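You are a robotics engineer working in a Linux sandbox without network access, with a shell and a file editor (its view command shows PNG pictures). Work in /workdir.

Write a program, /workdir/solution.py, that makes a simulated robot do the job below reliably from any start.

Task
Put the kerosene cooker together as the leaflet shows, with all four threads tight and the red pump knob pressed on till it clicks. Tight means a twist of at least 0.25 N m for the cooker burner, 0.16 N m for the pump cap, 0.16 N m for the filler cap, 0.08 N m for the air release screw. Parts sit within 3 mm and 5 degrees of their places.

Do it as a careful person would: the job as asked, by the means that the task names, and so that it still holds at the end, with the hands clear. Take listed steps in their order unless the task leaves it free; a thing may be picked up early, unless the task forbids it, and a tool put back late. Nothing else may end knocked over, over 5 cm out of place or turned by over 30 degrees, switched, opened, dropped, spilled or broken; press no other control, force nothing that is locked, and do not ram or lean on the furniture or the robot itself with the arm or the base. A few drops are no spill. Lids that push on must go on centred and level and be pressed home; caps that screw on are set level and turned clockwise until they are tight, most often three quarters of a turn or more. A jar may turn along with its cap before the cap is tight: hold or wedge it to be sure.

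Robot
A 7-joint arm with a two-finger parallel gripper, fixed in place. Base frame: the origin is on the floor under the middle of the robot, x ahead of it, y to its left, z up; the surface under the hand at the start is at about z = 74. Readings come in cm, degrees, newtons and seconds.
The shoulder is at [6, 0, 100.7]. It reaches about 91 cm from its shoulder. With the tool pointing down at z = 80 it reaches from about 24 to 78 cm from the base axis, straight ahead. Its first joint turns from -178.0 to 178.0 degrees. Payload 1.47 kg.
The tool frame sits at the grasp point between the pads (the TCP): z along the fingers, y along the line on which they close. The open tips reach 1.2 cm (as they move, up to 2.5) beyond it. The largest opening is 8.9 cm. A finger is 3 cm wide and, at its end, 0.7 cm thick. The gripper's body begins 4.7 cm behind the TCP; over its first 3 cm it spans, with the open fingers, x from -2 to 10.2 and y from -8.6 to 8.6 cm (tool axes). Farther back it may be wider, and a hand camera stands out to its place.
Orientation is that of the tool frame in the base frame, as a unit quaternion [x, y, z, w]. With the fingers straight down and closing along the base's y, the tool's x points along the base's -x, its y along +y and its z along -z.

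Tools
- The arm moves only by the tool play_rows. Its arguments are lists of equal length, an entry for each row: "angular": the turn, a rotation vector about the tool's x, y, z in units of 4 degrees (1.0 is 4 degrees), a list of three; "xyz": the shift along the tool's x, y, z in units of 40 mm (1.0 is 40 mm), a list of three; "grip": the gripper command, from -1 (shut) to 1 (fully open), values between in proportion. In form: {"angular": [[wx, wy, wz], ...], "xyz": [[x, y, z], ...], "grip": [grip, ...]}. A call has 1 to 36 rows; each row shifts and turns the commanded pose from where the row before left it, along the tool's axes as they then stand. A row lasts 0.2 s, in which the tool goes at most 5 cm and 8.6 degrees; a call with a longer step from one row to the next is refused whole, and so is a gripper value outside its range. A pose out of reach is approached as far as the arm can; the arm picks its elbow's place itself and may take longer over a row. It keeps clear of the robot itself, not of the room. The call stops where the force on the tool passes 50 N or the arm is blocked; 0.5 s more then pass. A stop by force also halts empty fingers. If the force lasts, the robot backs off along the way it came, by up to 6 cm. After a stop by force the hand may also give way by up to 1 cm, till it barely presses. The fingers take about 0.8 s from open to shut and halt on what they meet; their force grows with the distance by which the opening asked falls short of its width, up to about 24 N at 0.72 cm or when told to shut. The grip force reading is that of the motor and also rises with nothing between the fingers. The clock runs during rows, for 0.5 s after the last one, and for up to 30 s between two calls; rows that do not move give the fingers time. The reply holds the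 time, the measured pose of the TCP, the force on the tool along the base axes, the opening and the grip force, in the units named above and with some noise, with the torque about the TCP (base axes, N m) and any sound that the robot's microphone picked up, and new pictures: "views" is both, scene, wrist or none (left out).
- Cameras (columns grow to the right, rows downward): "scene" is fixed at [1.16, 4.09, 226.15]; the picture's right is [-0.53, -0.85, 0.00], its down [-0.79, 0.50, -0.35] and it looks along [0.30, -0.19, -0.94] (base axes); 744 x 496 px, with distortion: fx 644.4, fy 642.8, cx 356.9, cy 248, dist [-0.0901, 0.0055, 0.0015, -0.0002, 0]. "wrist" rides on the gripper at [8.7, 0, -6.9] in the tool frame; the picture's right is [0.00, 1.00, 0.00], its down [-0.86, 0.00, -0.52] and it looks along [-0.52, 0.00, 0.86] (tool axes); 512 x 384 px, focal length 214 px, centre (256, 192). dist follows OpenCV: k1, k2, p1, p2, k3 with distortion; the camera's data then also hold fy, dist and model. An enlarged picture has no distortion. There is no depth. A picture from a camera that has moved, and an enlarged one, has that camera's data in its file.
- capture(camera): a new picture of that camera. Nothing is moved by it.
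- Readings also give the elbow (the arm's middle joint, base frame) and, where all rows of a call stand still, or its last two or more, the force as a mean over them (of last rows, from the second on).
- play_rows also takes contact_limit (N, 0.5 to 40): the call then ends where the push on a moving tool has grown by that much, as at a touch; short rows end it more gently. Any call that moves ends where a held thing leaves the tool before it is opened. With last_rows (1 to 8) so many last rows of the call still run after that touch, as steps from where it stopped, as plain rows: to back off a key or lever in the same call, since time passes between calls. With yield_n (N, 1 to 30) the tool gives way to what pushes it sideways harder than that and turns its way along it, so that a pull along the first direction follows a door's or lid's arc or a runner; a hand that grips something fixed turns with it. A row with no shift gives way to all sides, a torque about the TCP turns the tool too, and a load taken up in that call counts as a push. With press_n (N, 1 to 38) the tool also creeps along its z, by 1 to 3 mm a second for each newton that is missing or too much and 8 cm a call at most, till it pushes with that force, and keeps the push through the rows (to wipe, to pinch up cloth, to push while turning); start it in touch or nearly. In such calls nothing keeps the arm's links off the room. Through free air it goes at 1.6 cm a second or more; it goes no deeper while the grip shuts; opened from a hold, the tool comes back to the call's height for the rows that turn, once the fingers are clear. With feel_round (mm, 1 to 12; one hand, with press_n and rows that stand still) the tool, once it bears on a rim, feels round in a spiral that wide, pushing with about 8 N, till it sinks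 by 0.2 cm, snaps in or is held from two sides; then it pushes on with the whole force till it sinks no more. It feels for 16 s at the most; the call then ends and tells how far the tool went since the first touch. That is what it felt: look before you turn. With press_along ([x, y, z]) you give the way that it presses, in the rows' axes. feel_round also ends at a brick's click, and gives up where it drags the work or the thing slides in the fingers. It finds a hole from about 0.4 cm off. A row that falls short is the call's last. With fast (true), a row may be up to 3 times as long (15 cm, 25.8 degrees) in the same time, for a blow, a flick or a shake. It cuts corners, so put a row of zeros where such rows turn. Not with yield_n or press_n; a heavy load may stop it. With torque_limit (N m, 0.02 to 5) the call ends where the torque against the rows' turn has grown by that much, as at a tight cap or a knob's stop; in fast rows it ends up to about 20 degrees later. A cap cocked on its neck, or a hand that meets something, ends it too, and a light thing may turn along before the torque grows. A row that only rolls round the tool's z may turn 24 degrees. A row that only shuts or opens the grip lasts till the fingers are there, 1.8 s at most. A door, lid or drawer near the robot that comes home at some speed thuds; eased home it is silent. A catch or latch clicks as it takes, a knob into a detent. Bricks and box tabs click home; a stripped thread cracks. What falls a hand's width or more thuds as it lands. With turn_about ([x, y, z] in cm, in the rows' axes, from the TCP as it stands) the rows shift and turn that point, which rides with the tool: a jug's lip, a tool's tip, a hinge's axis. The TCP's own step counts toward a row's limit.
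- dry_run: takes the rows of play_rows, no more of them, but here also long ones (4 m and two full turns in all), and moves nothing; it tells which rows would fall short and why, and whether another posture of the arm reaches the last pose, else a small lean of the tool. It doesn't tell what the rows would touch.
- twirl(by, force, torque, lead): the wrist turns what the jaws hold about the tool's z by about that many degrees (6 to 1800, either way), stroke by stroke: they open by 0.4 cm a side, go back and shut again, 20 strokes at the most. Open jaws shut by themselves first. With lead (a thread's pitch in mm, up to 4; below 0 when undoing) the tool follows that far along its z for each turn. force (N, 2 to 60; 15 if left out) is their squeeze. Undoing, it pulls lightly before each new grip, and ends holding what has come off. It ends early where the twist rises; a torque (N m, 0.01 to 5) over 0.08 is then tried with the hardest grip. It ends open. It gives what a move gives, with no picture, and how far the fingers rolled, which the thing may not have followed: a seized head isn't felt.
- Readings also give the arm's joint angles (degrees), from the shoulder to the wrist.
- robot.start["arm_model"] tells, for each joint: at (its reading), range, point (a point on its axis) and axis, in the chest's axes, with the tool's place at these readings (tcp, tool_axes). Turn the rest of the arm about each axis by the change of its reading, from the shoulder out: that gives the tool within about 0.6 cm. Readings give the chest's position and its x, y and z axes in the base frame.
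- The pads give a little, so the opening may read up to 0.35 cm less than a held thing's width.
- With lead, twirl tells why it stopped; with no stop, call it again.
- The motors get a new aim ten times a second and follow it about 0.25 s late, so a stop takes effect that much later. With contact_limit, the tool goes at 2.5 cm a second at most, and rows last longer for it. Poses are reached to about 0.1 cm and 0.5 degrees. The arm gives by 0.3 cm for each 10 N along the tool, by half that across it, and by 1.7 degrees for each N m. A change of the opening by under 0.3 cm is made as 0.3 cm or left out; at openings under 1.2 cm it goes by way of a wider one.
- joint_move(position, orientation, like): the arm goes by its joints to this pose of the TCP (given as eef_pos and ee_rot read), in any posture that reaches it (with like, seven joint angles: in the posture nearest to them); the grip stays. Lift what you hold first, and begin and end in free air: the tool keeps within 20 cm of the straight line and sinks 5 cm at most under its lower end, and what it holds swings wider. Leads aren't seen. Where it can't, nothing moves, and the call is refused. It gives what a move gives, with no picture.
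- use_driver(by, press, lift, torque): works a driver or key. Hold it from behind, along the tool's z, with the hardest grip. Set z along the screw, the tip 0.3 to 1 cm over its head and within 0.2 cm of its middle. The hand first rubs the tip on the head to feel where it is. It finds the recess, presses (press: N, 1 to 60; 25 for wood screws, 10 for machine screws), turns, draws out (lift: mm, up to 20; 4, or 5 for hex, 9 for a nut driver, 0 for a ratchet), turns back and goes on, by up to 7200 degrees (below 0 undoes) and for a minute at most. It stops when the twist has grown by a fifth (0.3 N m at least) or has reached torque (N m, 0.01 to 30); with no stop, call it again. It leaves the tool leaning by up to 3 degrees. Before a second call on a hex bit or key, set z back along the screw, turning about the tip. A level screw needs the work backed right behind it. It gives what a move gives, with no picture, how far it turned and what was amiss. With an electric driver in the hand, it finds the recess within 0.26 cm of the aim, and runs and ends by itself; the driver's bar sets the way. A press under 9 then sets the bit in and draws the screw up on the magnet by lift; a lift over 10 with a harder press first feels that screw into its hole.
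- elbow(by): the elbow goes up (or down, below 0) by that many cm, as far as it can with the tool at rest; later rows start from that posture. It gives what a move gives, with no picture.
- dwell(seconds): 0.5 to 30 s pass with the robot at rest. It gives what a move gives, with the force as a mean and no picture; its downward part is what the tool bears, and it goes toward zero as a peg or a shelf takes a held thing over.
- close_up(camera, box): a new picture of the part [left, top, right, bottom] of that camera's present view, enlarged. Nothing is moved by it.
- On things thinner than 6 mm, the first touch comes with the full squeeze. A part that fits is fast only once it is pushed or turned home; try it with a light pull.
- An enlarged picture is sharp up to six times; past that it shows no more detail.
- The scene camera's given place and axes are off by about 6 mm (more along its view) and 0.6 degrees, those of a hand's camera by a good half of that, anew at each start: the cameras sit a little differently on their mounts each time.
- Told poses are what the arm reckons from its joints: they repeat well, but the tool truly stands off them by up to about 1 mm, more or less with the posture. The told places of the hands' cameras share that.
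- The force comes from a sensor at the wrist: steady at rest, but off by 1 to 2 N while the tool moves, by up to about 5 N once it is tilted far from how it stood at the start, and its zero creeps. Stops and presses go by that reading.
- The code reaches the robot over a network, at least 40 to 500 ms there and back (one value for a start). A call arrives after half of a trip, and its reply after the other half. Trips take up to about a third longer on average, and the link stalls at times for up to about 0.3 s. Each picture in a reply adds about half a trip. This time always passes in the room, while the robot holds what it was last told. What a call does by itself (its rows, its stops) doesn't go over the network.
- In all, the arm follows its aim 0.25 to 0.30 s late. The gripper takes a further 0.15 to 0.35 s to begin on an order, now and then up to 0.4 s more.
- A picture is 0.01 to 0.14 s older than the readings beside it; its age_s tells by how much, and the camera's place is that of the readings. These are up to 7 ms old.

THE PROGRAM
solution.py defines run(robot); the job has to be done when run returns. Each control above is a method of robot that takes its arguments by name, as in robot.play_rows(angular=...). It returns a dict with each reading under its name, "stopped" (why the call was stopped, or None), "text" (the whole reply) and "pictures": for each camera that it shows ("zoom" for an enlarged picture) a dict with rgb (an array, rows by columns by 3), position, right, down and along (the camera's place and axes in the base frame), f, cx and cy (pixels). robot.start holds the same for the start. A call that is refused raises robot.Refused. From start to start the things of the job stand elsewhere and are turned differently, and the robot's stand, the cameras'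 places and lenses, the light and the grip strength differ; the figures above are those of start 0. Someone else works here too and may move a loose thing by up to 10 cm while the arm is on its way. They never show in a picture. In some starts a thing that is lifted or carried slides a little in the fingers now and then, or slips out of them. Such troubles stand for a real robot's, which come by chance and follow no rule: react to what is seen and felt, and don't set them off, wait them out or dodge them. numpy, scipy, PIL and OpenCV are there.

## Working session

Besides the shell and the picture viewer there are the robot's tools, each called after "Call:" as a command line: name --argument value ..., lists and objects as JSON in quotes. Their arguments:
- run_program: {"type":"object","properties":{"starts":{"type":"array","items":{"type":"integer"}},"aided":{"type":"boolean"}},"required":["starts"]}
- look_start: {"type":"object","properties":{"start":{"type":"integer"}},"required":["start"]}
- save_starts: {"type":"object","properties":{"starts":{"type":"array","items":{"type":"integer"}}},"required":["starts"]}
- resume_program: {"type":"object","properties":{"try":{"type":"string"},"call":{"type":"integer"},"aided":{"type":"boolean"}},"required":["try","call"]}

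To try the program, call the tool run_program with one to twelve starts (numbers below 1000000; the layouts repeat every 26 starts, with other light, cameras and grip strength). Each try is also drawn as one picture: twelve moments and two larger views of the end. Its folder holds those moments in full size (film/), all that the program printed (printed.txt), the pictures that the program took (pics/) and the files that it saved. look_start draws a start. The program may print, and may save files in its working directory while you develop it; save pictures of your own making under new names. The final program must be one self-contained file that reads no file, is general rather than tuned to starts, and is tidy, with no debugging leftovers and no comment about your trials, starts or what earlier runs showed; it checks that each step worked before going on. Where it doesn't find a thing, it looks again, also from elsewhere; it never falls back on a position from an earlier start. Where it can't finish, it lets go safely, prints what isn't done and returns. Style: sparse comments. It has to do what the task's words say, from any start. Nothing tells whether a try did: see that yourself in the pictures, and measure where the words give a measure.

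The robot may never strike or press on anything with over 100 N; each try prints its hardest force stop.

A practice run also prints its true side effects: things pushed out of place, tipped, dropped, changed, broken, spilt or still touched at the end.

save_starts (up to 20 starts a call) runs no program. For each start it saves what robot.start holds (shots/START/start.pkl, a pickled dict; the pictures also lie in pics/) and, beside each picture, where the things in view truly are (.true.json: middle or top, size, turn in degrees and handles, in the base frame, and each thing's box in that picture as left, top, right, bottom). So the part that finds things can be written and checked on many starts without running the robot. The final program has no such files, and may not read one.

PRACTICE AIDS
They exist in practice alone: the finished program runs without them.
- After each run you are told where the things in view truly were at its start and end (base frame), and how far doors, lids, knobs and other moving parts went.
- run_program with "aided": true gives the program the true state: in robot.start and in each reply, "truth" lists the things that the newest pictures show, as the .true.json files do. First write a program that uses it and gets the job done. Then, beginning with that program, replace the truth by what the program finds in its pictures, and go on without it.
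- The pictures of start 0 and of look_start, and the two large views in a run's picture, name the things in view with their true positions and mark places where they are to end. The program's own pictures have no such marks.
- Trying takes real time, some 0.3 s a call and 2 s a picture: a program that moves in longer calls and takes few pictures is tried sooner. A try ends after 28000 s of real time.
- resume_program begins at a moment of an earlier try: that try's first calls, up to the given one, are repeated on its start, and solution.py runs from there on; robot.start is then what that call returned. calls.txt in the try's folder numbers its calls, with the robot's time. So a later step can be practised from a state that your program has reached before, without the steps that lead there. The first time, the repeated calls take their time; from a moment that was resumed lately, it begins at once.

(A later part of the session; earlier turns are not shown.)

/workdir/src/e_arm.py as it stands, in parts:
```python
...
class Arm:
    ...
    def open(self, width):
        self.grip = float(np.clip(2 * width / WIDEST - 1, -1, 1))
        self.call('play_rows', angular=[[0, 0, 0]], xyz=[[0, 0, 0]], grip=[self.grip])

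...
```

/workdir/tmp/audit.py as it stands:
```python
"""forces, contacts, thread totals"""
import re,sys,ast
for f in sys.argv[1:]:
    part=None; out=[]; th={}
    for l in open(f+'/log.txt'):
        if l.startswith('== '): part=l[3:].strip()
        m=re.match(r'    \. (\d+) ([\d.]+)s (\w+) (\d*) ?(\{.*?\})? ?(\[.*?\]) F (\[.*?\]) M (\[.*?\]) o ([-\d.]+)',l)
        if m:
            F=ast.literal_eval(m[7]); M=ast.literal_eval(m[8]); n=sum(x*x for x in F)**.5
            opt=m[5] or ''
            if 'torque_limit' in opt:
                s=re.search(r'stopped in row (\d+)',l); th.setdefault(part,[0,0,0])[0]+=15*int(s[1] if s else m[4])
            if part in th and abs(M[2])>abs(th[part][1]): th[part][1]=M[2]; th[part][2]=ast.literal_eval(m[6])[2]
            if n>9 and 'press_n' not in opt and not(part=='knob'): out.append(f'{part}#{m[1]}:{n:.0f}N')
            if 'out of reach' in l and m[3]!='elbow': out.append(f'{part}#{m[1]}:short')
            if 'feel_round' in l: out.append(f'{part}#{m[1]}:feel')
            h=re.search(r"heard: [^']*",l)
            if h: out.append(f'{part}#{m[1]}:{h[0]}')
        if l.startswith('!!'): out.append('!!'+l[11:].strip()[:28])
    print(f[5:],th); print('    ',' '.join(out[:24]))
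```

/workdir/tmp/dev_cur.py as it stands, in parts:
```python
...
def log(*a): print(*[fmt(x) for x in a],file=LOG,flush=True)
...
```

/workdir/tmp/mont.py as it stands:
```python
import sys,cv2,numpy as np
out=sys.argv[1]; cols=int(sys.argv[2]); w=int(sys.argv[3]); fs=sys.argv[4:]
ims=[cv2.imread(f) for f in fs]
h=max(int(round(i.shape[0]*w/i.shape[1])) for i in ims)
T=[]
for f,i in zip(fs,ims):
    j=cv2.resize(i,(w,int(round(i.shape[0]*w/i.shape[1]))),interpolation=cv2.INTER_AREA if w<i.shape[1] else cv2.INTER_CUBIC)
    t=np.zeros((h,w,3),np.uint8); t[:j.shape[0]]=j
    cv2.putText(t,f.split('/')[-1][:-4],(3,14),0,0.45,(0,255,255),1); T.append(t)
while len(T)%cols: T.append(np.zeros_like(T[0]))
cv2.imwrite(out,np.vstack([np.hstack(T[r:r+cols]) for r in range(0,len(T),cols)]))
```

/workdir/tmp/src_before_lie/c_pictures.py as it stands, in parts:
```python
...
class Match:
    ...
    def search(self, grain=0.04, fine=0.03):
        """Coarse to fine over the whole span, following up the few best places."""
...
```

```bash
cd /workdir; python3 tmp/audit.py runs/033_*; grep -n "== leg 1" runs/033_start129/log.txt; sed -n '/== leg 1/,$p' runs/033_start129/log.txt | cut -c1-230 | head -90
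```

```text
033_start124 {'burner': [1740, 0.48, 86.17], 'air screw': [2415, 0.22, 89.59], 'filler cap': [1320, -0.28, 88.14], 'pump cap': [1260, -0.3, 88.18]}
     spirit cup#84:11N !!the filler cap is not where  knob#783:heard: snap
033_start125 {'burner': [1740, 0.38, 86.1], 'air screw': [2445, 0.19, 89.49], 'filler cap': [1335, 0.29, 87.95], 'pump cap': [1290, 0.3, 88.12]}
     !!the inner cap is not where i !!the inner cap is not where i !!the inner cap is not where i knob#801:heard: snap
033_start126 {'burner': [1755, 0.36, 86.12], 'air screw': [2385, 0.15, 89.52], 'filler cap': [1290, 0.29, 88.06], 'pump cap': [1260, 0.28, 88.16]}
     !!the burner is not where it w knob#780:heard: snap
033_start127 {'burner': [1740, 0.4, 86.15], 'air screw': [2385, 0.17, 89.51], 'filler cap': [1320, 0.31, 88.09], 'pump cap': [1260, 0.29, 88.18]}
     knob#656:heard: snap
033_start128 {'burner': [1755, 0.55, 86.14], 'air screw': [2385, 0.14, 89.52], 'filler cap': [1290, 0.25, 88.05], 'pump cap': [1365, -0.31, 88.25]}
     pump cap#670:feel knob#759:heard: snap
033_start129 {'burner': [1740, 0.42, 86.11]}
     !!the inner cap is not where i !!the leg 1 is not where it wa !!stopped on the way (stopped  !!stopped on the way (stopped  !!stopped on the way (stopped  !!stopped on the way (stopped  !!stopped on the way (stopped  !!stopped on the way (stopped 
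033_start130 {'burner': [1770, 0.48, 86.16], 'air screw': [2415, 0.16, 89.5], 'filler cap': [1260, 0.26, 88.05], 'pump cap': [1275, 0.28, 88.13]}
     knob#736:heard: snap
033_start140 {'burner': [1695, 0.49, 86.11], 'air screw': [2415, 0.12, 89.57], 'filler cap': [1320, 0.26, 88.05], 'pump cap': [1335, 0.24, 88.13]}
     !!the body is not where it was !!the body is not where it was knob#762:heard: snap
243:== leg 1
== leg 1
-- plan leg 1 [78.0, 61.0, 87.0, -2.0, 0.0] 0.2cpu
    . 270 576.8s rows 1  [26.39, 33.68, 92.82] F [-0.89, 0.36, -0.11] M [-0.05, -0.14, -0.01] o 2.79 0.0  
    . 271 580.2s rows 12  [19.1, 59.54, 94.34] F [-0.7, 1.0, 0.3] M [-0.11, -0.1, 0.0] o 2.79 0.0 ['q', 83, 29, -7, 82, 3, 70, 1] 
    . 272 581.6s dwell   [19.11, 59.52, 94.34] F [-0.55, 0.37, -0.1] M [-0.05, -0.09, 0.0] o 2.79 0.0  
  fit 40 leg 1 score 0.73 n 93 x [-0.01, 0.01] at [19.14, 59.39, 74.6]
    . 274 584.5s rows 5 {'contact_limit': 8} [19.16, 59.42, 92.16] F [-0.5, 0.6, 0.2] M [-0.09, -0.07, 0.0] o 2.79 0.1  
    . 275 585.9s dwell   [19.16, 59.44, 92.21] F [-0.53, 0.6, 0.29] M [-0.09, -0.08, -0.01] o 2.79 0.0  
  fit 41 leg 1 score 0.7 n 93 x [-0.03, -0.0] at [19.11, 59.39, 74.6]
    . 277 588.0s rows 1  [19.21, 59.33, 92.18] F [-0.6, 0.5, 0.5] M [-0.07, -0.09, 0.0] o 2.79 0.0  
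    . 278 589.5s dwell   [19.21, 59.34, 92.19] F [-0.62, 0.52, 0.33] M [-0.07, -0.09, -0.01] o 2.79 0.0  
    . 279 590.8s rows 1  [19.07, 59.39, 92.2] F [-0.8, 0.5, 0.2] M [-0.06, -0.12, -0.01] o 2.79 0.1  
    . 280 592.2s dwell   [19.1, 59.39, 92.2] F [-0.78, 0.48, 0.32] M [-0.06, -0.12, -0.01] o 2.79 0.0  
    . 281 596.5s rows 17 {'contact_limit': 6} [19.12, 59.41, 87.47] F [-0.5, 0.4, 0.3] M [-0.05, -0.07, 0.0] o 2.79 0.1  
    . 282 598.3s rows 1  [19.11, 59.4, 87.47] F [-0.55, 0.51, 0.1] M [-0.08, -0.07, 0.0] o 1.21 27.3  
    . 283 600.2s rows 5  [19.07, 59.47, 92.42] F [-0.5, 0.4, -0.9] M [-0.05, -0.08, 0.0] o 1.21 27.5  
-- viewpoint [49.5, 30.5, 96.6, -7.3, 0.3] 0.2cpu
    . 284 602.7s rows 18  [25.04, 46.36, 94.35] F [-0.5, 0.0, -0.1] M [-0.02, -0.08, -0.01] o 0.0 22.7 ['q', 76, 7, -9, 112, 2, 60, 3] ['stopped in row 7: the held thing left the tool; the commanded pose is now the measured one']
!! TROUBLE the leg 1 is not where it was
## saved trouble 284
    . 285 605.3s rows 8  [25.04, 46.3, 102.35] F [-0.6, 0.4, 0.1] M [-0.07, -0.09, -0.01] o 0.0 22.9  
    . 286 607.7s rows 7  [21.22, 51.31, 110.0] F [-0.7, 0.6, 0.0] M [-0.07, -0.08, -0.04] o 0.0 22.6  
    . 287 609.1s dwell   [21.25, 51.29, 110.02] F [-0.82, 0.46, -0.17] M [-0.03, -0.13, -0.05] o 0.0 22.7  
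    . 294 615.9s rows 9  [2.85, 53.39, 109.94] F [-0.9, 0.5, 0.0] M [-0.07, -0.13, -0.05] o 0.0 22.9 ['q', 84, -4, 9, 106, 1, 58, 0] 
    . 295 617.4s dwell   [2.85, 53.39, 109.95] F [-0.92, 0.44, 0.01] M [-0.07, -0.13, -0.05] o 0.0 22.4  
-- note 301 missing [] {'holder': [13.5, 65.0, 135, 0]} 18cpu
    . 302 642.2s rows 9  [18.92, 58.74, 104.71] F [-0.7, 0.6, -0.4] M [-0.09, -0.1, 0.0] o 0.0 23.0 ['q', 79, 25, -2, 71, 1, 83, -1] 
    . 303 645.5s rows 2 {'contact_limit': 10} [19.02, 58.69, 98.73] F [-0.5, 0.0, -0.2] M [0.0, -0.08, -0.01] o 0.0 23.1  
    . 304 647.0s dwell   [19.01, 58.68, 98.73] F [-0.6, 0.13, -0.04] M [-0.01, -0.08, -0.01] o 0.0 23.0  
  fit 42 leg 1 score 0.08 n 93 x [0.14, 0.58] at [19.28, 59.96, 74.6]
    . 306 652.0s rows 15  [26.23, 32.19, 109.88] F [-1.4, 0.9, -0.1] M [-0.13, -0.18, -0.09] o 0.0 22.5 ['q', 68, -35, -8, 133, -6, 63, 5] 
    . 307 653.5s dwell   [26.23, 32.18, 109.88] F [-0.92, 0.57, 0.04] M [-0.09, -0.12, -0.07] o 0.0 22.5  
    . 314 659.5s rows 6  [14.06, 37.24, 110.0] F [-0.6, 0.3, 0.0] M [-0.03, -0.08, -0.04] o 0.0 23.3  
    . 315 660.9s dwell   [14.13, 37.23, 110.02] F [-0.57, 0.24, 0.03] M [-0.05, -0.07, -0.04] o 0.0 22.6  
-- note 321 missing [] {'leg 1': [24.1, 51.5, 53, 90]} 11cpu
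    . 322 679.4s rows 14  [37.57, 42.5, 102.98] F [-0.6, 0.4, -0.2] M [-0.05, -0.08, -0.01] o 0.0 22.8 ['q', 63, 10, -11, 94, 2, 76, -2] 
    . 323 682.8s rows 2 {'contact_limit': 10} [37.65, 42.52, 96.97] F [-0.6, 0.6, 0.0] M [-0.09, -0.09, 0.0] o 0.0 22.7  
    . 324 684.2s dwell   [37.65, 42.51, 97.0] F [-0.54, 0.49, 0.05] M [-0.07, -0.06, -0.01] o 0.0 22.7  
    . 326 687.6s rows 8  [21.17, 50.65, 96.98] F [-0.7, 0.5, 0.0] M [-0.07, -0.09, 0.0] o 0.0 22.3  
    . 327 689.0s dwell   [21.15, 50.65, 96.99] F [-0.65, 0.59, 0.08] M [-0.08, -0.09, -0.01] o 0.0 22.6  
  fit 43 leg 1 score 0.12 n 156 x [1.48, 0.4] at [31.25, 47.0, 74.0]
  fit 44 leg 1 score 0.41 n 62 x [-0.18, -0.59, 79.21] at [23.73, 51.15, 74.6] tilt 90
    . 329 695.2s rows 5  [29.24, 46.95, 96.92] F [-0.5, 0.5, -0.2] M [-0.07, -0.07, 0.0] o 0.0 22.9  
    . 330 698.2s rows 2 {'contact_limit': 10} [29.39, 46.85, 91.97] F [-0.5, 0.5, 0.0] M [-0.07, -0.08, 0.0] o 0.0 22.4  
    . 331 699.7s dwell   [29.39, 46.86, 91.99] F [-0.47, 0.49, 0.08] M [-0.06, -0.05, -0.01] o 0.0 23.0  
  fit 45 ? score 0.28 n 43 x [0.77, 0.55, 7.62] at [23.98, 50.93, 74.6] tilt 90
  fit 46 ? score 0.21 n 126 x [0.83, -0.21, -4.76] at [35.3, 41.98, 74.6] tilt 90
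-- free_spot leg 1 [3.0, 57.9] 0.9cpu
-- plan leg 1 [63.0, 53.0, 77.0, 87.0, -16.0] 0.4cpu
    . 334 705.6s rows 1  [29.38, 46.86, 91.99] F [-0.18, 0.52, 0.01] M [-0.07, -0.02, 0.0] o 2.79 0.2  
    . 335 709.6s rows 15  [29.94, 47.5, 91.99] F [-0.4, 0.4, 0.2] M [-0.05, -0.04, -0.01] o 2.79 0.1 ['q', 69, 16, 0, 105, -17, 63, -73] 
    . 336 713.8s rows 3 {'contact_limit': 10} [30.18, 47.43, 85.18] F [-1.6, -1.3, 1.3] M [-0.13, -0.06, -0.05] o 2.79 0.0  ['stopped in row 3: the force on the tool change']
!! TROUBLE stopped on the way (stopped in row 3: the force on the tool changed by as much as was asked)
## saved trouble 336
    . 337 716.4s rows 8  [30.16, 47.42, 93.23] F [-0.1, 0.4, 0.3] M [-0.05, 0.0, -0.02] o 2.79 0.0  
-- free_spot leg 1 [3.0, 57.9] 1.0cpu
-- plan leg 1 [63.0, 53.0, 77.0, 87.0, -16.0] 0.4cpu
    . 338 719.0s rows 1  [30.15, 47.43, 93.2] F [-0.36, 0.48, -0.06] M [-0.07, -0.06, -0.01] o 2.79 0.0  
    . 339 720.5s rows 2  [30.04, 47.41, 93.2] F [-0.4, 0.7, 0.2] M [-0.1, -0.05, -0.02] o 2.79 0.1  
    . 340 725.3s rows 4 {'contact_limit': 10} [30.06, 47.52, 85.17] F [-2.0, -1.0, 1.4] M [-0.04, -0.08, -0.01] o 2.79 0.1  ['stopped in row 4: the force on the tool change']
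!! TROUBLE stopped on the way (stopped in row 4: the force on the tool changed by as much as was asked)
## saved trouble 340
    . 341 727.9s rows 8  [30.11, 47.47, 93.18] F [-0.4, 0.6, -0.4] M [-0.09, -0.06, -0.02] o 2.79 0.0  
-- free_spot leg 1 [3.0, 57.9] 1.0cpu
-- plan leg 1 [63.0, 53.0, 77.0, 87.0, -16.0] 0.4cpu
    . 342 730.5s rows 1  [30.12, 47.48, 93.16] F [-0.24, 0.66, -0.23] M [-0.08, -0.03, -0.02] o 2.79 0.1  
    . 343 732.0s rows 2  [30.07, 47.47, 93.16] F [-0.2, 0.6, -0.5] M [-0.08, -0.04, -0.02] o 2.79 0.0  
    . 344 736.9s rows 4 {'contact_limit': 10} [29.97, 47.53, 85.12] F [-2.4, -0.6, 1.0] M [-0.09, 0.01, -0.01] o 2.79 0.0  ['stopped in row 4: the force on the tool change']
!! TROUBLE stopped on the way (stopped in row 4: the force on the tool changed by as much as was asked)
## saved trouble 344
    . 345 739.4s rows 8  [30.03, 47.51, 93.2] F [0.1, 0.8, 0.1] M [-0.1, 0.01, -0.03] o 2.79 0.1  
-- free_spot leg 1 [3.0, 57.9] 1.0cpu
-- plan leg 1 [63.0, 53.0, 77.0, 87.0, -16.0] 0.4cpu
    . 346 742.1s rows 1  [30.04, 47.5, 93.15] F [0.17, 0.73, -0.14] M [-0.1, 0.02, -0.04] o 2.79 0.0  
    . 347 743.5s rows 2  [30.07, 47.46, 93.14] F [-0.2, 0.6, -0.2] M [-0.09, -0.03, -0.02] o 2.79 0.1  
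    . 348 748.4s rows 4 {'contact_limit': 10} [30.09, 47.45, 85.16] F [-1.7, -1.1, 0.8] M [-0.06, -0.04, -0.01] o 2.79 0.1  ['stopped in row 4: the force on the tool change']
!! TROUBLE stopped on the way (stopped in row 4: the force on the tool changed by as much as was asked)
## saved trouble 348
    . 349 751.0s rows 8  [30.06, 47.48, 93.15] F [0.0, 0.4, -0.5] M [-0.07, -0.02, -0.02] o 2.79 0.0  
-- free_spot leg 1 [3.0, 57.9] 1.0cpu
-- plan leg 1 [63.0, 53.0, 77.0, 87.0, -16.0] 0.4cpu
    . 350 753.6s rows 1  [30.06, 47.47, 93.11] F [-0.07, 0.43, -0.54] M [-0.07, -0.03, -0.02] o 2.79 0.0  
    . 351 755.1s rows 2  [30.08, 47.47, 93.13] F [-0.3, 0.4, -0.3] M [-0.06, -0.05, -0.01] o 2.79 0.1  
    . 352 759.9s rows 4 {'contact_limit': 10} [29.97, 47.37, 85.04] F [-1.9, -1.1, 0.6] M [-0.08, 0.0, -0.01] o 2.79 0.1  ['stopped in row 4: the force on the tool change']
!! TROUBLE stopped on the way (stopped in row 4: the force on the tool changed by as much as was asked)
## saved trouble 352
    . 353 762.5s rows 8  [30.07, 47.4, 93.19] F [-0.3, 0.5, -0.7] M [-0.08, -0.06, -0.02] o 2.79 0.1  
-- free_spot leg 1 [3.0, 57.9] 1.0cpu
-- plan leg 1 [63.0, 53.0, 77.0, 87.0, -16.0] 0.4cpu
    . 354 765.1s rows 1  [30.09, 47.4, 93.15] F [-0.25, 0.47, -0.63] M [-0.09, -0.05, -0.02] o 2.79 0.1  
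```

View /workdir/runs/033_start129/film.png

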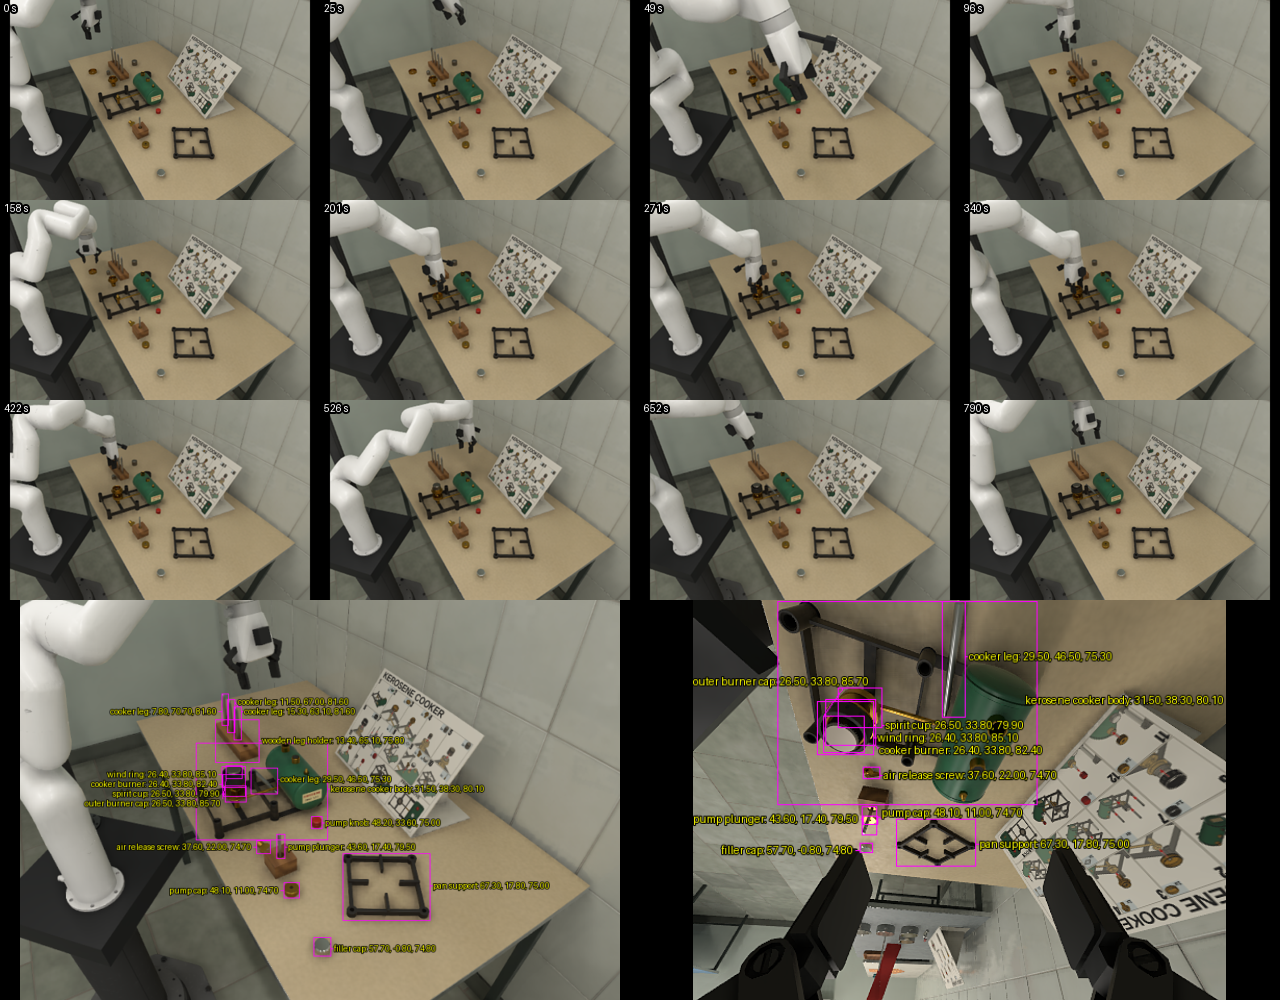

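```bash
cd /workdir && sed -n '/== inner cap/,/== outer cap/p' runs/033_start125/log.txt | cut -c1-200 | grep -v dwell | head -90
```

```text
== inner cap
-- plan inner cap [39.0, 83.0, 78.0, -24.0, 42.0] 0.7cpu
    . 155 263.4s rows 1  [50.55, 8.51, 92.15] F [0.35, 0.04, 0.42] M [-0.01, 0.05, 0.01] o 4.0 0.1  
    . 156 268.2s rows 21  [71.26, 52.06, 94.22] F [0.3, -0.2, 0.8] M [-0.02, 0.07, 0.03] o 4.0 0.1 ['q', 52, 59, -22, 51, -3, 35, 34] 
    . 157 272.4s rows 3 {'contact_limit': 10} [71.2, 52.05, 85.19] F [0.3, -0.1, 0.2] M [0.0, 0.04, 0.03] o 4.0 0.0  
  fit 15 inner cap score 0.35 n 86 x [-0.09, -0.1] at [72.05, 52.23, 74.0]
!! TROUBLE the inner cap is not where it was
## saved trouble 159
    . 160 276.1s rows 8  [71.25, 52.0, 93.13] F [0.2, 0.0, 0.3] M [-0.01, 0.04, 0.02] o 4.0 0.0  
    . 161 280.1s rows 16  [60.4, 29.46, 109.95] F [0.2, -0.4, 0.4] M [0.03, 0.04, 0.04] o 4.0 0.1 ['q', 44, 9, -17, 94, 3, 52, -2] 
    . 169 284.4s rows 9  [47.25, 46.32, 110.0] F [0.7, -0.4, 0.6] M [0.01, 0.11, 0.06] o 4.0 0.1 ['q', 54, 9, -6, 94, 1, 53, -1] 
-- note 176 missing [] {'inner cap': [72.1, 52.3, 0, 0]} 12cpu
    . 177 301.9s rows 12  [60.5, 29.47, 103.03] F [0.6, -0.3, 0.7] M [0.01, 0.11, 0.05] o 4.0 0.1 ['q', 41, 10, -13, 104, 4, 41, -3] 
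    . 178 304.9s rows 2 {'contact_limit': 10} [60.57, 29.42, 96.92] F [0.5, -0.2, 0.6] M [0.0, 0.09, 0.04] o 4.0 0.0  
    . 181 309.2s rows 9  [47.28, 46.32, 97.05] F [0.3, -0.2, 0.6] M [-0.01, 0.06, 0.03] o 4.0 0.0 ['q', 55, 13, -7, 110, 2, 32, -2] 
  fit 16 inner cap score 0.63 n 196 x [0.02, -0.03] at [72.09, 52.29, 74.0]
  fit 17 inner cap@ score 0.36 n 264 x [0.07, 0.11, -125.58] at [72.29, 51.1, 75.2] tilt 90
-- plan inner cap [39.0, 83.0, 78.0, -30.0, 42.0] 0.7cpu
    . 184 315.8s rows 1  [47.24, 46.38, 97.03] F [0.37, -0.14, 0.7] M [-0.01, 0.08, 0.04] o 4.0 0.1  
    . 185 318.8s rows 11  [71.11, 52.02, 96.93] F [0.9, 0.0, 0.0] M [-0.02, 0.08, 0.03] o 4.0 0.1 ['q', 53, 62, -27, 41, -2, 45, 40] 
    . 186 324.0s rows 4 {'contact_limit': 10} [71.08, 52.19, 85.25] F [0.2, 0.2, 0.6] M [-0.04, 0.07, 0.01] o 4.0 0.1  
    . 187 325.1s elbow  {'by': 20} [71.04, 52.24, 85.28] F [0.6, -0.2, 0.7] M [0.0, 0.11, 0.04] o 4.0 0.1 ['q', 51, 68, -19, 48, -16, 32, 51] ['out of reach, approached as far as the arm can: row 1']
  fit 18 inner cap score 0.33 n 84 x [-0.07, -0.06] at [72.03, 52.24, 74.0]
!! TROUBLE the inner cap is not where it was
## saved trouble 189
    . 190 328.8s rows 8  [71.09, 52.23, 93.3] F [0.7, 0.1, 0.1] M [-0.03, 0.08, 0.0] o 4.0 0.0  
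    . 191 332.8s rows 16  [60.5, 29.46, 109.9] F [0.3, -0.1, 0.5] M [-0.01, 0.07, 0.02] o 4.0 0.0 ['q', 33, 8, -6, 94, 1, 52, -1] 
    . 199 337.1s rows 9  [47.24, 46.34, 109.9] F [0.8, -0.3, 0.5] M [0.0, 0.1, 0.05] o 4.0 0.0 ['q', 44, 9, 5, 94, -1, 52, 1] 
-- note 206 missing [] {'inner cap': [72.1, 52.3, 0, 0]} 12cpu
    . 207 353.5s rows 11  [60.47, 29.34, 103.08] F [0.6, -0.2, 0.6] M [-0.01, 0.1, 0.04] o 4.0 0.1 ['q', 31, 10, -3, 104, 1, 41, -1] 
    . 208 356.5s rows 2 {'contact_limit': 10} [60.53, 29.49, 96.94] F [0.8, -0.4, 0.6] M [0.02, 0.12, 0.07] o 4.0 0.1  
    . 211 360.1s rows 9  [47.15, 46.33, 97.03] F [0.7, -0.2, 0.6] M [-0.01, 0.1, 0.06] o 4.0 0.1 ['q', 42, 13, 7, 110, -3, 32, 2] 
  fit 19 inner cap score 0.64 n 196 x [0.02, -0.03] at [72.1, 52.3, 74.0]
  fit 20 inner cap@ score 0.35 n 264 x [0.05, 0.11, -125.61] at [72.28, 51.11, 75.2] tilt 90
-- plan inner cap [39.0, 83.0, 78.0, -30.0, 42.0] 0.7cpu
    . 214 365.7s rows 1  [47.15, 46.33, 97.03] F [0.54, -0.08, 0.7] M [-0.05, 0.09, 0.04] o 4.0 0.1  
    . 215 368.6s rows 11  [71.14, 52.21, 96.93] F [0.7, 0.3, 0.6] M [-0.06, 0.13, -0.02] o 4.0 0.1 ['q', 49, 62, -17, 38, -12, 47, 43] 
    . 216 374.0s rows 4 {'contact_limit': 10} [71.12, 52.14, 85.33] F [0.5, -0.1, 0.5] M [-0.02, 0.09, 0.02] o 4.0 0.1  
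  fit 21 inner cap score 0.36 n 84 x [-0.08, -0.04] at [72.02, 52.25, 74.0]
!! TROUBLE the inner cap is not where it was
## saved trouble 218
    . 219 377.6s rows 8  [71.09, 52.16, 93.24] F [0.5, -0.2, 0.2] M [0.01, 0.08, 0.04] o 4.0 0.1  
    . 220 381.6s rows 16  [60.53, 29.38, 109.94] F [0.2, -0.1, 0.6] M [-0.01, 0.03, 0.02] o 4.0 0.0 ['q', 34, 8, -6, 94, 2, 52, -1] 
    . 228 385.9s rows 9  [47.23, 46.2, 109.99] F [0.6, -0.2, 0.2] M [0.01, 0.1, 0.06] o 4.0 0.2 ['q', 45, 8, 4, 94, -1, 52, 1] 
-- note 235 missing [] {'inner cap': [72.1, 52.3, 0, 0]} 11cpu
    . 236 401.8s rows 11  [60.6, 29.57, 103.04] F [0.3, 0.0, 0.0] M [-0.01, 0.02, 0.02] o 4.0 0.2 ['q', 32, 10, -4, 103, 1, 42, -1] 
    . 237 404.9s rows 2 {'contact_limit': 10} [60.51, 29.41, 96.98] F [0.5, 0.0, 0.7] M [-0.03, 0.1, 0.03] o 4.0 0.2  
    . 240 408.7s rows 10  [47.06, 46.33, 96.98] F [0.5, -0.5, 0.3] M [0.05, 0.07, 0.06] o 4.0 0.0 ['q', 46, 13, 3, 110, -1, 32, 1] 
  fit 22 inner cap score 0.56 n 196 x [0.03, -0.06] at [72.08, 52.27, 74.0]
  fit 23 inner cap@ score 0.32 n 264 x [-0.01, 0.08, 125.34] at [70.96, 52.74, 75.2] tilt 90
-- plan inner cap [39.0, 83.0, 78.0, -30.0, 42.0] 0.7cpu
    . 243 414.6s rows 1  [47.1, 46.3, 96.97] F [0.49, -0.42, 0.24] M [0.05, 0.08, 0.06] o 4.0 0.0  
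    . 244 417.4s rows 11  [71.11, 52.28, 97.25] F [0.5, -0.4, 1.5] M [0.03, 0.13, 0.05] o 4.0 0.0 ['q', 50, 62, -18, 38, -11, 46, 43] 
    . 245 422.8s rows 4 {'contact_limit': 10} [71.05, 52.02, 84.99] F [0.6, 0.0, 0.5] M [-0.01, 0.11, 0.03] o 4.0 0.0  
  fit 24 inner cap score 0.52 n 82 x [-0.04, -0.02] at [72.04, 52.25, 74.0]
    . 248 427.3s rows 12 {'contact_limit': 8} [71.15, 52.23, 79.4] F [0.5, -0.2, 0.6] M [0.01, 0.1, 0.04] o 4.0 0.0  
  fit 25 inner cap score 0.42 n 82 x [0.01, -0.01] at [72.04, 52.23, 74.0]
    . 251 429.5s rows 1  [71.07, 52.13, 79.34] F [0.6, -0.2, 0.5] M [0.0, 0.1, 0.04] o 4.0 0.1  
    . 253 432.0s rows 4 {'contact_limit': 6} [71.04, 52.07, 78.23] F [0.5, -0.1, 0.4] M [-0.02, 0.08, 0.03] o 4.0 0.1  
    . 254 433.2s rows 1  [71.04, 52.05, 78.2] F [0.5, -0.07, 0.45] M [0.0, 0.07, 0.03] o 2.36 27.6  
    . 255 434.7s rows 5  [71.02, 52.09, 83.14] F [0.4, 0.1, 0.1] M [-0.03, 0.06, 0.0] o 2.36 27.9  
-- viewpoint [9.9, 39.9, 94.1, 8.3, 42.1] 0.6cpu
    . 256 441.3s rows 25  [45.23, 6.77, 97.21] F [0.3, -0.5, 0.0] M [0.02, 0.05, 0.05] o 2.36 28.0 ['q', 37, -41, -39, 164, -51, 13, 24] 
    . 257 443.1s rows 1 {'contact_limit': 10} [45.36, 6.95, 94.11] F [0.3, 0.1, 0.4] M [-0.03, 0.07, 0.02] o 2.36 28.3  
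    . 258 444.3s elbow  {'by': 20} [45.33, 6.97, 94.09] F [0.2, 0.1, 0.3] M [-0.03, 0.06, 0.01] o 2.36 27.5 ['q', 28, -31, -31, 168, -37, 0, 14] ['out of reach, approached as far as the arm can: row 1
  fit 26 inner cap score 0.5 n 72 x [-0.05] at [46.31, 7.27, 89.91]
  fit 27 inner cap score 0.57 n 68 x [-0.05, 0.02, 1.36] at [46.25, 7.25, 89.94]
  fit 28 inner cap score 0.52 n 72 x [-0.01, -0.05, 0.03, 0.31] at [46.29, 7.26, 89.94]
  fit 29 burner score 0.68 n 200 x [-0.07, -0.06] at [50.49, 8.5, 79.5]
    . 262 450.1s rows 12 {'contact_limit': 8} [49.49, 8.11, 90.21] F [0.5, -0.4, 0.3] M [0.01, 0.09, 0.06] o 2.36 28.0  
    . 264 452.0s rows 1  [49.55, 8.2, 90.22] F [0.2, -0.2, 0.1] M [0.01, 0.04, 0.04] o 2.36 28.3  
    . 266 456.9s rows 19 {'contact_limit': 5} [49.51, 8.21, 88.3] F [0.7, -0.2, 0.9] M [0.03, 0.08, 0.06] o 2.36 28.1  ['stopped in row 17: the force on the tool chang']
    . 267 458.2s rows 1  [49.51, 8.21, 88.29] F [0.5, -0.24, 0.43] M [0.02, 0.07, 0.06] o 3.56 0.0  
    . 268 459.4s rows 3  [49.45, 8.19, 94.32] F [0.1, -1.2, 1.0] M [0.1, 0.09, 0.12] o 3.56 0.1  
  fit 30 inner cap score 0.52 n 78 x [-0.04, 0.0] at [50.45, 8.5, 84.1]
## saved done inner cap 270
== outer cap
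```

```bash
cd /workdir && sed -n '/== burner/,/tighten/p' runs/033_start140/log.txt | cut -c1-200 | grep -v dwell | head -70
```

```text
== burner
-- plan burner [76.0, 72.0, 81.0, -1.0, 8.0] 0.2cpu
    . 97 186.2s rows 1  [36.94, 48.41, 87.69] F [0.02, 0.0, -0.09] M [-0.02, 0.02, -0.03] o 6.21 0.1  
    . 98 189.3s rows 11  [23.17, 69.72, 88.04] F [0.5, 0.0, -0.1] M [0.0, 0.06, -0.02] o 6.21 0.1 ['q', 75, 51, 2, 58, -2, 63, 2] 
  fit 8 burner score 0.7 n 189 x [0.02, -0.05] at [23.12, 69.62, 74.0]
    . 101 194.6s rows 10 {'contact_limit': 8} [23.17, 69.72, 83.25] F [0.2, 0.0, 0.1] M [-0.02, 0.03, -0.01] o 6.21 0.0  
  fit 9 burner score 0.67 n 184 x [-0.03, 0.04] at [23.09, 69.66, 74.0]
    . 104 197.9s rows 1  [23.17, 69.72, 83.26] F [0.1, -0.2, 0.1] M [0.02, 0.01, -0.02] o 6.21 0.0  
    . 106 200.2s rows 1  [23.03, 69.69, 83.27] F [0.2, -0.2, 0.1] M [0.0, 0.02, -0.02] o 6.21 0.0  
    . 108 204.0s rows 8 {'contact_limit': 6} [23.15, 69.63, 80.98] F [0.3, -0.2, 0.1] M [0.01, 0.05, -0.01] o 6.21 0.0  
    . 109 206.2s rows 1  [23.2, 69.63, 80.98] F [0.2, -0.03, 0.12] M [-0.03, 0.0, -0.02] o 4.56 24.3  
    . 110 208.0s rows 5  [23.13, 69.62, 86.01] F [0.1, -0.2, -1.2] M [0.02, 0.03, -0.03] o 4.56 23.6  
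-- viewpoint [57.3, 57.4, 94.7, 6.0, 7.9] 0.2cpu
    . 111 211.7s rows 11  [37.06, 48.35, 94.61] F [0.1, -0.1, -0.9] M [-0.02, 0.02, -0.02] o 4.56 23.7 ['q', 60, 15, -3, 103, 3, 54, -8] 
  fit 10 burner score 0.59 n 164 x [-0.12] at [36.98, 48.36, 87.53]
  fit 11 burner score 0.59 n 164 x [-0.11, 0.04, -0.55] at [37.0, 48.41, 87.56]
  fit 12 burner score 0.59 n 164 x [-0.02, -0.11, 0.01, -0.28] at [36.98, 48.37, 87.54]
  fit 13 stud score 0.31 n 24 x [0.03, 0.03] at [36.94, 48.44, 74.0]
!! TROUBLE the body is not where it was
## saved trouble 114
    . 115 218.9s rows 8  [36.99, 48.31, 102.58] F [0.2, -0.1, -1.1] M [0.0, 0.04, -0.02] o 4.56 24.0  
    . 116 222.3s rows 12  [45.27, 22.82, 110.02] F [0.1, -0.3, -0.9] M [0.02, 0.03, 0.0] o 4.56 23.8 ['q', 48, -21, -15, 121, -7, 60, 5] 
    . 124 228.8s rows 7  [35.03, 34.86, 110.03] F [0.4, -0.4, -1.0] M [0.05, 0.05, 0.0] o 4.56 24.0  
-- note 131 missing [] {'body': [36.9, 48.4, -42, 0]} 33cpu
-- viewpoint [57.4, 57.5, 94.7, 5.8, 7.9] 0.2cpu
    . 132 265.7s rows 10  [36.89, 48.44, 103.79] F [0.1, -0.1, -1.1] M [0.01, 0.01, -0.02] o 4.56 23.8 ['q', 58, 12, -1, 92, 1, 67, -6] 
    . 133 270.1s rows 3 {'contact_limit': 10} [37.03, 48.4, 94.67] F [0.0, 0.1, -0.8] M [-0.03, 0.01, -0.02] o 4.56 24.2  
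  fit 14 burner score 0.6 n 164 x [-0.11] at [37.0, 48.37, 87.71]
  fit 15 burner score 0.6 n 164 x [-0.11, 0.03, -0.45] at [37.02, 48.41, 87.74]
  fit 16 burner score 0.61 n 164 x [-0.03, -0.11, -0.0, -0.14] at [37.0, 48.36, 87.71]
  fit 17 stud score 0.34 n 24 x [-0.04, -0.05] at [36.91, 48.38, 74.0]
!! TROUBLE the body is not where it was
## saved trouble 136
    . 137 276.8s rows 8  [37.01, 48.37, 102.7] F [-0.2, -0.1, -1.2] M [0.0, -0.02, -0.03] o 4.56 23.7  
    . 138 279.9s rows 11  [45.16, 22.87, 110.0] F [0.1, 0.0, -1.0] M [-0.03, 0.03, 0.0] o 4.56 23.1 ['q', 48, -21, -14, 122, -7, 60, 6] 
    . 146 286.5s rows 8  [35.02, 34.84, 109.92] F [0.2, -0.2, -0.9] M [-0.01, 0.03, 0.0] o 4.56 23.4  
-- note 153 missing [] {'body': [36.9, 48.4, -42, 0]} 29cpu
-- viewpoint [57.4, 57.5, 94.7, 5.8, 7.9] 0.2cpu
    . 154 323.1s rows 10  [36.97, 48.36, 103.74] F [0.1, 0.0, -1.4] M [-0.03, 0.0, -0.02] o 4.56 23.2 ['q', 58, 12, -1, 92, 1, 67, -7] 
    . 155 327.6s rows 3 {'contact_limit': 10} [36.93, 48.46, 94.71] F [0.1, 0.1, -1.4] M [-0.04, 0.0, -0.02] o 4.56 23.8  
  fit 18 burner score 0.59 n 164 x [-0.1] at [36.9, 48.44, 87.77]
  fit 19 burner score 0.59 n 164 x [-0.11, 0.03, -0.33] at [36.91, 48.47, 87.8]
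  fit 20 burner score 0.6 n 164 x [-0.03, -0.11, -0.0, -0.07] at [36.89, 48.42, 87.77]
  fit 21 stud score 0.39 n 24 x [-0.05, -0.06] at [36.89, 48.36, 74.0]
    . 159 335.4s rows 13 {'contact_limit': 8} [36.89, 48.35, 88.37] F [-0.1, -0.1, -1.1] M [-0.01, -0.01, -0.02] o 4.56 23.3  
    . 161 340.1s rows 15 {'contact_limit': 5} [36.92, 48.4, 87.08] F [0.0, 0.2, 0.1] M [0.0, 0.02, -0.02] o 4.56 23.1  ['stopped in row 14: the force on the tool chang']
    . 162 341.8s rows 1  [36.92, 48.39, 87.08] F [-0.04, 0.02, -0.09] M [-0.01, -0.01, -0.02] o 5.72 0.1  
    . 163 342.8s rows 1  [36.92, 48.4, 87.08] F [0.0, -0.04, -0.1] M [-0.01, -0.01, -0.04] o 5.72 0.0  
    . 164 344.1s rows 2 {'contact_limit': 8} [36.93, 48.35, 86.93] F [0.3, 0.1, -0.3] M [-0.03, 0.05, -0.02] o 5.72 0.0  
    . 165 345.9s rows 5  [36.92, 48.35, 86.88] F [-0.1, 0.2, -0.3] M [-0.05, -0.02, -0.03] o 5.72 0.1  
    . 167 349.3s rows 1  [36.91, 48.38, 86.91] F [-0.01, 0.02, -0.17] M [-0.04, -0.01, -0.01] o 4.56 24.1  
    . 168 353.3s rows 16 {'torque_limit': 0.3525} [36.94, 48.38, 86.77] F [-0.1, -0.3, -0.2] M [-0.04, -0.02, -0.04] o 4.56 23.7  
    . 169 354.9s rows 1  [36.94, 48.38, 86.77] F [-0.04, 0.09, -0.21] M [-0.07, -0.04, -0.02] o 5.81 0.1  
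    . 170 357.8s rows 10  [36.99, 48.35, 86.78] F [0.1, 0.1, 0.0] M [-0.05, 0.01, -0.03] o 5.81 0.0 ['q', 44, 26, 15, 100, -8, 55, -115] 
    . 171 359.8s rows 1  [36.98, 48.38, 86.79] F [0.7, 1.27, 0.5] M [0.11, -0.09, -0.02] o 4.51 23.7  
    . 172 363.8s rows 16 {'torque_limit': 0.3525} [36.91, 48.44, 86.69] F [0.2, 3.6, 1.5] M [-0.06, 0.02, 0.02] o 4.51 23.6  
    . 173 365.2s rows 1  [36.93, 48.35, 86.62] F [0.07, 1.28, 0.59] M [-0.01, 0.02, -0.02] o 5.75 0.0  
    . 174 368.1s rows 10  [36.92, 48.38, 86.58] F [-0.2, 0.0, -0.3] M [-0.01, -0.02, -0.03] o 5.75 0.1 ['q', 44, 26, 16, 100, -8, 55, -114] 
    . 175 370.2s rows 1  [36.92, 48.38, 86.59] F [0.02, -0.01, -0.13] M [-0.01, 0.06, -0.02] o 4.59 24.1  
    . 176 374.3s rows 16 {'torque_limit': 0.3525} [36.93, 48.37, 86.48] F [0.1, -0.1, 0.1] M [-0.04, 0.0, -0.04] o 4.59 23.6  
    . 177 375.7s rows 1  [36.93, 48.37, 86.49] F [-0.01, 0.01, -0.11] M [-0.04, 0.02, -0.03] o 5.83 0.1  
    . 178 378.6s rows 10  [36.89, 48.36, 86.43] F [-0.3, 0.2, -0.5] M [-0.04, -0.04, -0.01] o 5.83 0.1 ['q', 44, 26, 16, 100, -9, 54, -115] 
    . 179 380.6s rows 1  [36.93, 48.37, 86.44] F [-0.01, 0.41, -0.22] M [-0.04, 0.01, -0.01] o 4.56 23.2  
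    . 180 384.6s rows 16 {'torque_limit': 0.3525} [36.9, 48.39, 86.32] F [-1.3, -1.6, 3.3] M [-0.12, 0.11, 0.02] o 4.56 24.1  
    . 181 386.9s rows 1  [36.9, 48.39, 86.32] F [0.02, 0.2, -0.16] M [-0.02, 0.0, -0.01] o 5.81 0.1  
    . 182 389.8s rows 10  [36.97, 48.36, 86.22] F [-0.1, 0.3, -0.2] M [-0.07, -0.04, -0.01] o 5.81 0.1 ['q', 44, 27, 16, 100, -9, 55, -114] 
    . 183 391.7s rows 1  [36.94, 48.37, 86.33] F [0.44, 1.04, 0.98] M [0.18, -0.07, 0.0] o 4.56 23.6  
    . 184 395.8s rows 16 {'torque_limit': 0.3525} [36.91, 48.4, 86.22] F [-1.5, 1.1, 2.4] M [-0.04, 0.01, 0.0] o 4.56 23.8  
    . 185 397.2s rows 1  [36.91, 48.29, 86.09] F [-0.56, 0.56, 0.84] M [0.0, -0.01, -0.03] o 5.81 0.0  
    . 186 400.3s rows 11  [36.97, 48.34, 86.07] F [0.2, 0.1, -0.2] M [-0.04, 0.01, -0.02] o 5.81 0.0 ['q', 43, 27, 16, 100, -9, 54, -114] 
```

```bash
cd /workdir && python3 tmp/mont.py tmp/m.png 3 512 runs/033_start125/f015_0_*.jpg runs/033_start125/f024_0_*.jpg runs/033_start140/f013_0_*.jpg runs/033_start129/f044_0_*.jpg runs/033_start129/f045_2_*.jpg runs/033_start129/f045_3_*.jpg; python3 - <<'E'
import re,glob,collections
import numpy as np
d=collections.defaultdict(list)
for f in sorted(glob.glob('/workdir/runs/0[1-3]*_start1[0-9][0-9]/log.txt')):
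    for l in open(f):
        m=re.match(r'  fit (\d+) (.*?) score ([-\d.]+) n (\d+) x (\[.*?\]) at',l)
        if m:
            x=eval(m[5])
            if len(x)==2 or m[2] in('pan support','air screw') and len(x)==3: d[m[2]].append((float(m[3]),int(m[4]),round(np.hypot(*x[:2]),2),f[14:26],m[1]))
for k,v in d.items():
    v.sort(); print(k,len(v),'median',np.median([a[0] for a in v]),[(a[0],a[1],a[2],a[3][-3:]+':'+a[4]) for a in v if a[0]<0.46][:14])
E
```

```text
spirit cup 66 median 0.71 []
stud 47 median 0.63 [(0.31, 24, np.float64(0.04), '140:13'), (0.34, 24, np.float64(0.06), '140:17'), (0.38, 24, np.float64(0.01), '107:13'), (0.39, 24, np.float64(0.08), '140:21'), (0.44, 24, np.float64(0.01), '130:13'), (0.45, 24, np.float64(0.03), '125:13')]
burner 138 median 0.67 [(0.04, 183, np.float64(0.32), '126:9'), (0.04, 184, np.float64(0.47), '104:9'), (0.12, 384, np.float64(2.0), '126:10')]
inner cap 77 median 0.72 [(-0.02, 98, np.float64(0.0), '113:16'), (0.02, 98, np.float64(0.39), '129:16'), (0.33, 84, np.float64(0.09), '125:18'), (0.35, 86, np.float64(0.13), '125:15'), (0.36, 84, np.float64(0.09), '125:21'), (0.42, 82, np.float64(0.01), '125:25')]
outer cap 68 median 0.72 []
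wind ring 66 median 0.7 []
leg 1 265 median 0.7 [(0.08, 93, np.float64(0.6), '129:42'), (0.12, 156, np.float64(1.53), '129:43'), (0.24, 120, np.float64(0.89), '107:122')]
socket 1 98 median 0.73 []
pan support 82 median 0.66 []
spigot 64 median 0.73 []
air screw 197 median 0.65 [(0.16, 113, np.float64(0.68), '111:81'), (0.33, 108, np.float64(0.77), '111:87'), (0.41, 134, np.float64(0.03), '127:82')]
valve 19 median 0.64 []
filler cap 71 median 0.6 [(0.1, 90, np.float64(0.41), '124:95'), (0.17, 90, np.float64(0.73), '112:97'), (0.42, 180, np.float64(0.15), '124:96')]
filler 20 median 0.665 []
plunger 88 median 0.66 []
pump 38 median 0.71 []
pump cap 53 median 0.73 []
knob 55 median 0.76 []
burner@ 1 median 0.15 [(0.15, 376, np.float64(1.7), '126:13')]
```

View /workdir/tmp/m.png

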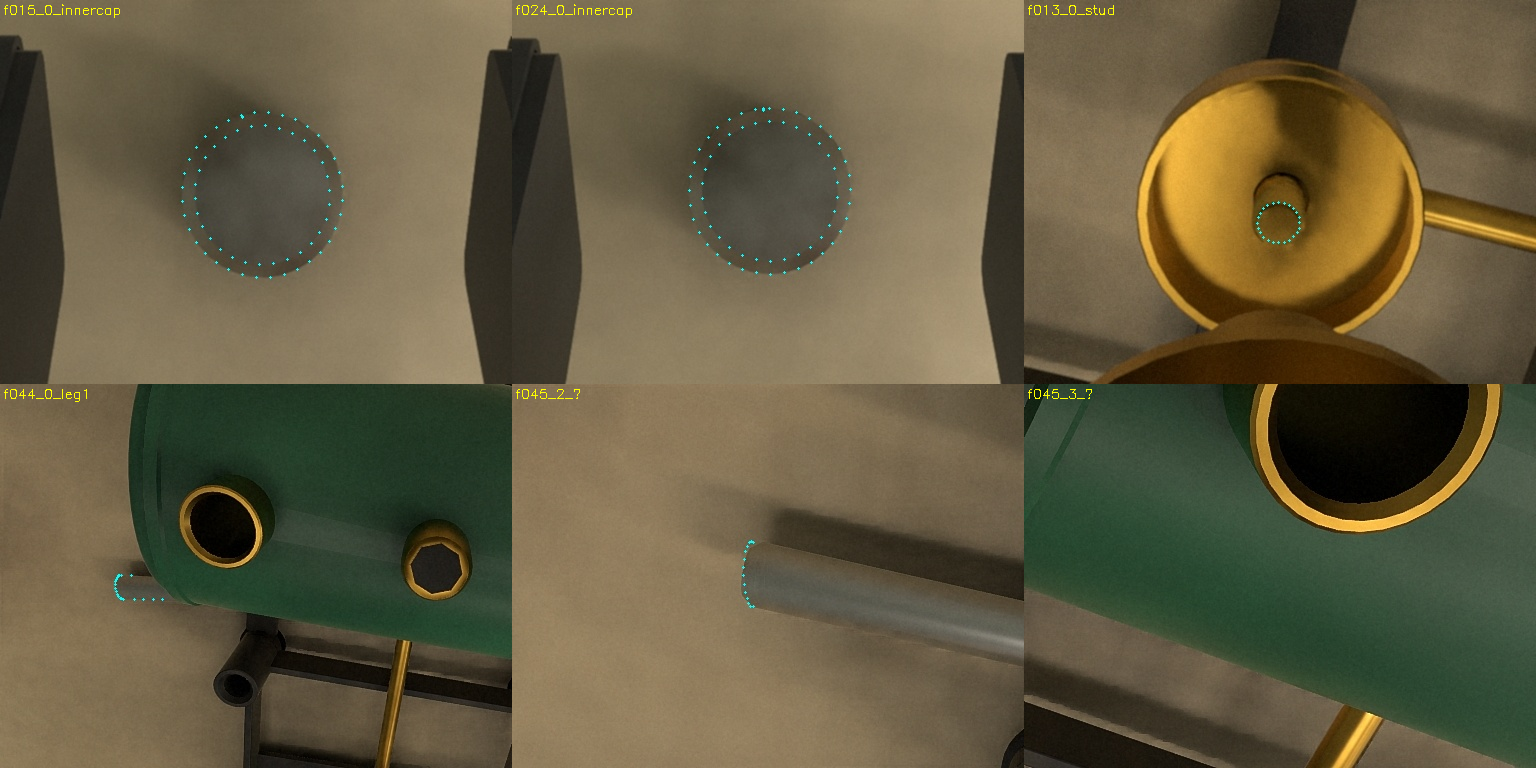

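```bash
cd /workdir && python3 - <<'E'
import re,glob
for f in sorted(glob.glob('/workdir/runs/0[1-3]*_start*/log.txt')):
    if int(f[14:17]) not in (14,15,16,17,18,19,20,33): continue
    L=open(f).read().split('\n'); part=None; out=[]
    for i,l in enumerate(L):
        if l.startswith('== '): part=l[3:]
        if 'left the tool' in l:
            m=re.match(r'    \. (\d+) ([\d.]+)s (\w+) (\d*)',l); r=re.search(r'row (\d+)',l)
            out.append(f'SLIP {part} rows {r[1]}/{m[4]}')
        elif l.startswith('!!') and not any('left the tool' in x for x in L[i-3:i]):
            p=[x for x in L[i-4:i] if x.startswith('    .')]
            o=re.search(r' o ([-\d.]+)',p[-1])[1] if p else ''
            out.append(f'[{part}: {l[11:30]} o={o}]')
    print(f[14:26],out[:5])
E
```

```text
014_start4/l []
015_start4/l []
016_start4/l []
017_start4/l []
018_start53/ ['[spirit cup: spirit cup the body o=5.28]', '[inner cap: inner cap the inner o=3.96]', '[inner cap: inner cap the inner o=3.96]', '[filler cap: filler cap the body o=3.16]', '[filler cap: filler cap the body o=3.16]']
018_start59/ ['[spirit cup: spirit cup the body o=5.38]', '[spirit cup: spirit cup the body o=5.38]', '[spirit cup: spirit cup the body o=5.38]', '[spirit cup: spirit cup the body o=5.38]']Traceback (most recent call last):
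  File "<stdin>", line 9, in <module>
TypeError: 'NoneType' object is not subscriptable
```

```bash
cd /workdir && cat > tmp/slips.py <<'E'
import re,glob,sys
for f in sys.argv[1:]:
    try: L=open(f+'/log.txt').read().split('\n')
    except FileNotFoundError: continue
    part=None; out=[]
    for i,l in enumerate(L):
        if l.startswith('== '): part=l[3:]
        if 'left the tool' in l:
            m=re.match(r'    \. (\d+) ([\d.]+)s (\w+) (\d*)',l); r=re.search(r'row (\d+)',l)
            out.append(f'SLIP {part} #{m[1]} row {r and r[1]}/{m[4]}')
        elif l.startswith('!!') and not any('left the tool' in x for x in L[i-3:i]):
            p=[x for x in L[i-6:i] if x.startswith('    .')]
            o=re.search(r' o ([-\d.]+)',p[-1])[1] if p else ''
            out.append(f'[{part}: {l[11:28]} o={o}]')
    print(f[5:],out[:5])
E
python3 tmp/slips.py runs/018_start72 runs/019* runs/020* runs/033*
```

```text
Traceback (most recent call last):
  File "/workdir/tmp/slips.py", line 10, in <module>
    out.append(f'SLIP {part} #{m[1]} row {r and r[1]}/{m[4]}')
                               ~^^^
TypeError: 'NoneType' object is not subscriptable
```

```bash
cd /workdir && python3 tmp/slips.py runs/019* runs/020* runs/033*
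```

```text
019_start104 ['[burner: the burner is not o=6.24]', 'SLIP leg 1 #287 row 5/5', '[filler cap: the filler cap is o=4.8]', '[filler cap: the filler cap is o=4.8]', '[filler cap: the filler cap is o=4.8]']
019_start105 []
019_start106 []
019_start107 ['SLIP leg 4 #308 row 5/5', '[leg 4: the body is not w o=1.21]', '[leg 4: the body is not w o=1.15]', '[leg 4: the body is not w o=1.21]', '[leg 4: the body is not w o=1.15]']
019_start108 []
019_start109 []
019_start110 []Traceback (most recent call last):
  File "/workdir/tmp/slips.py", line 10, in <module>
    out.append(f'SLIP {part} #{m[1]} row {r and r[1]}/{m[4]}')
                               ~^^^
TypeError: 'NoneType' object is not subscriptable
```

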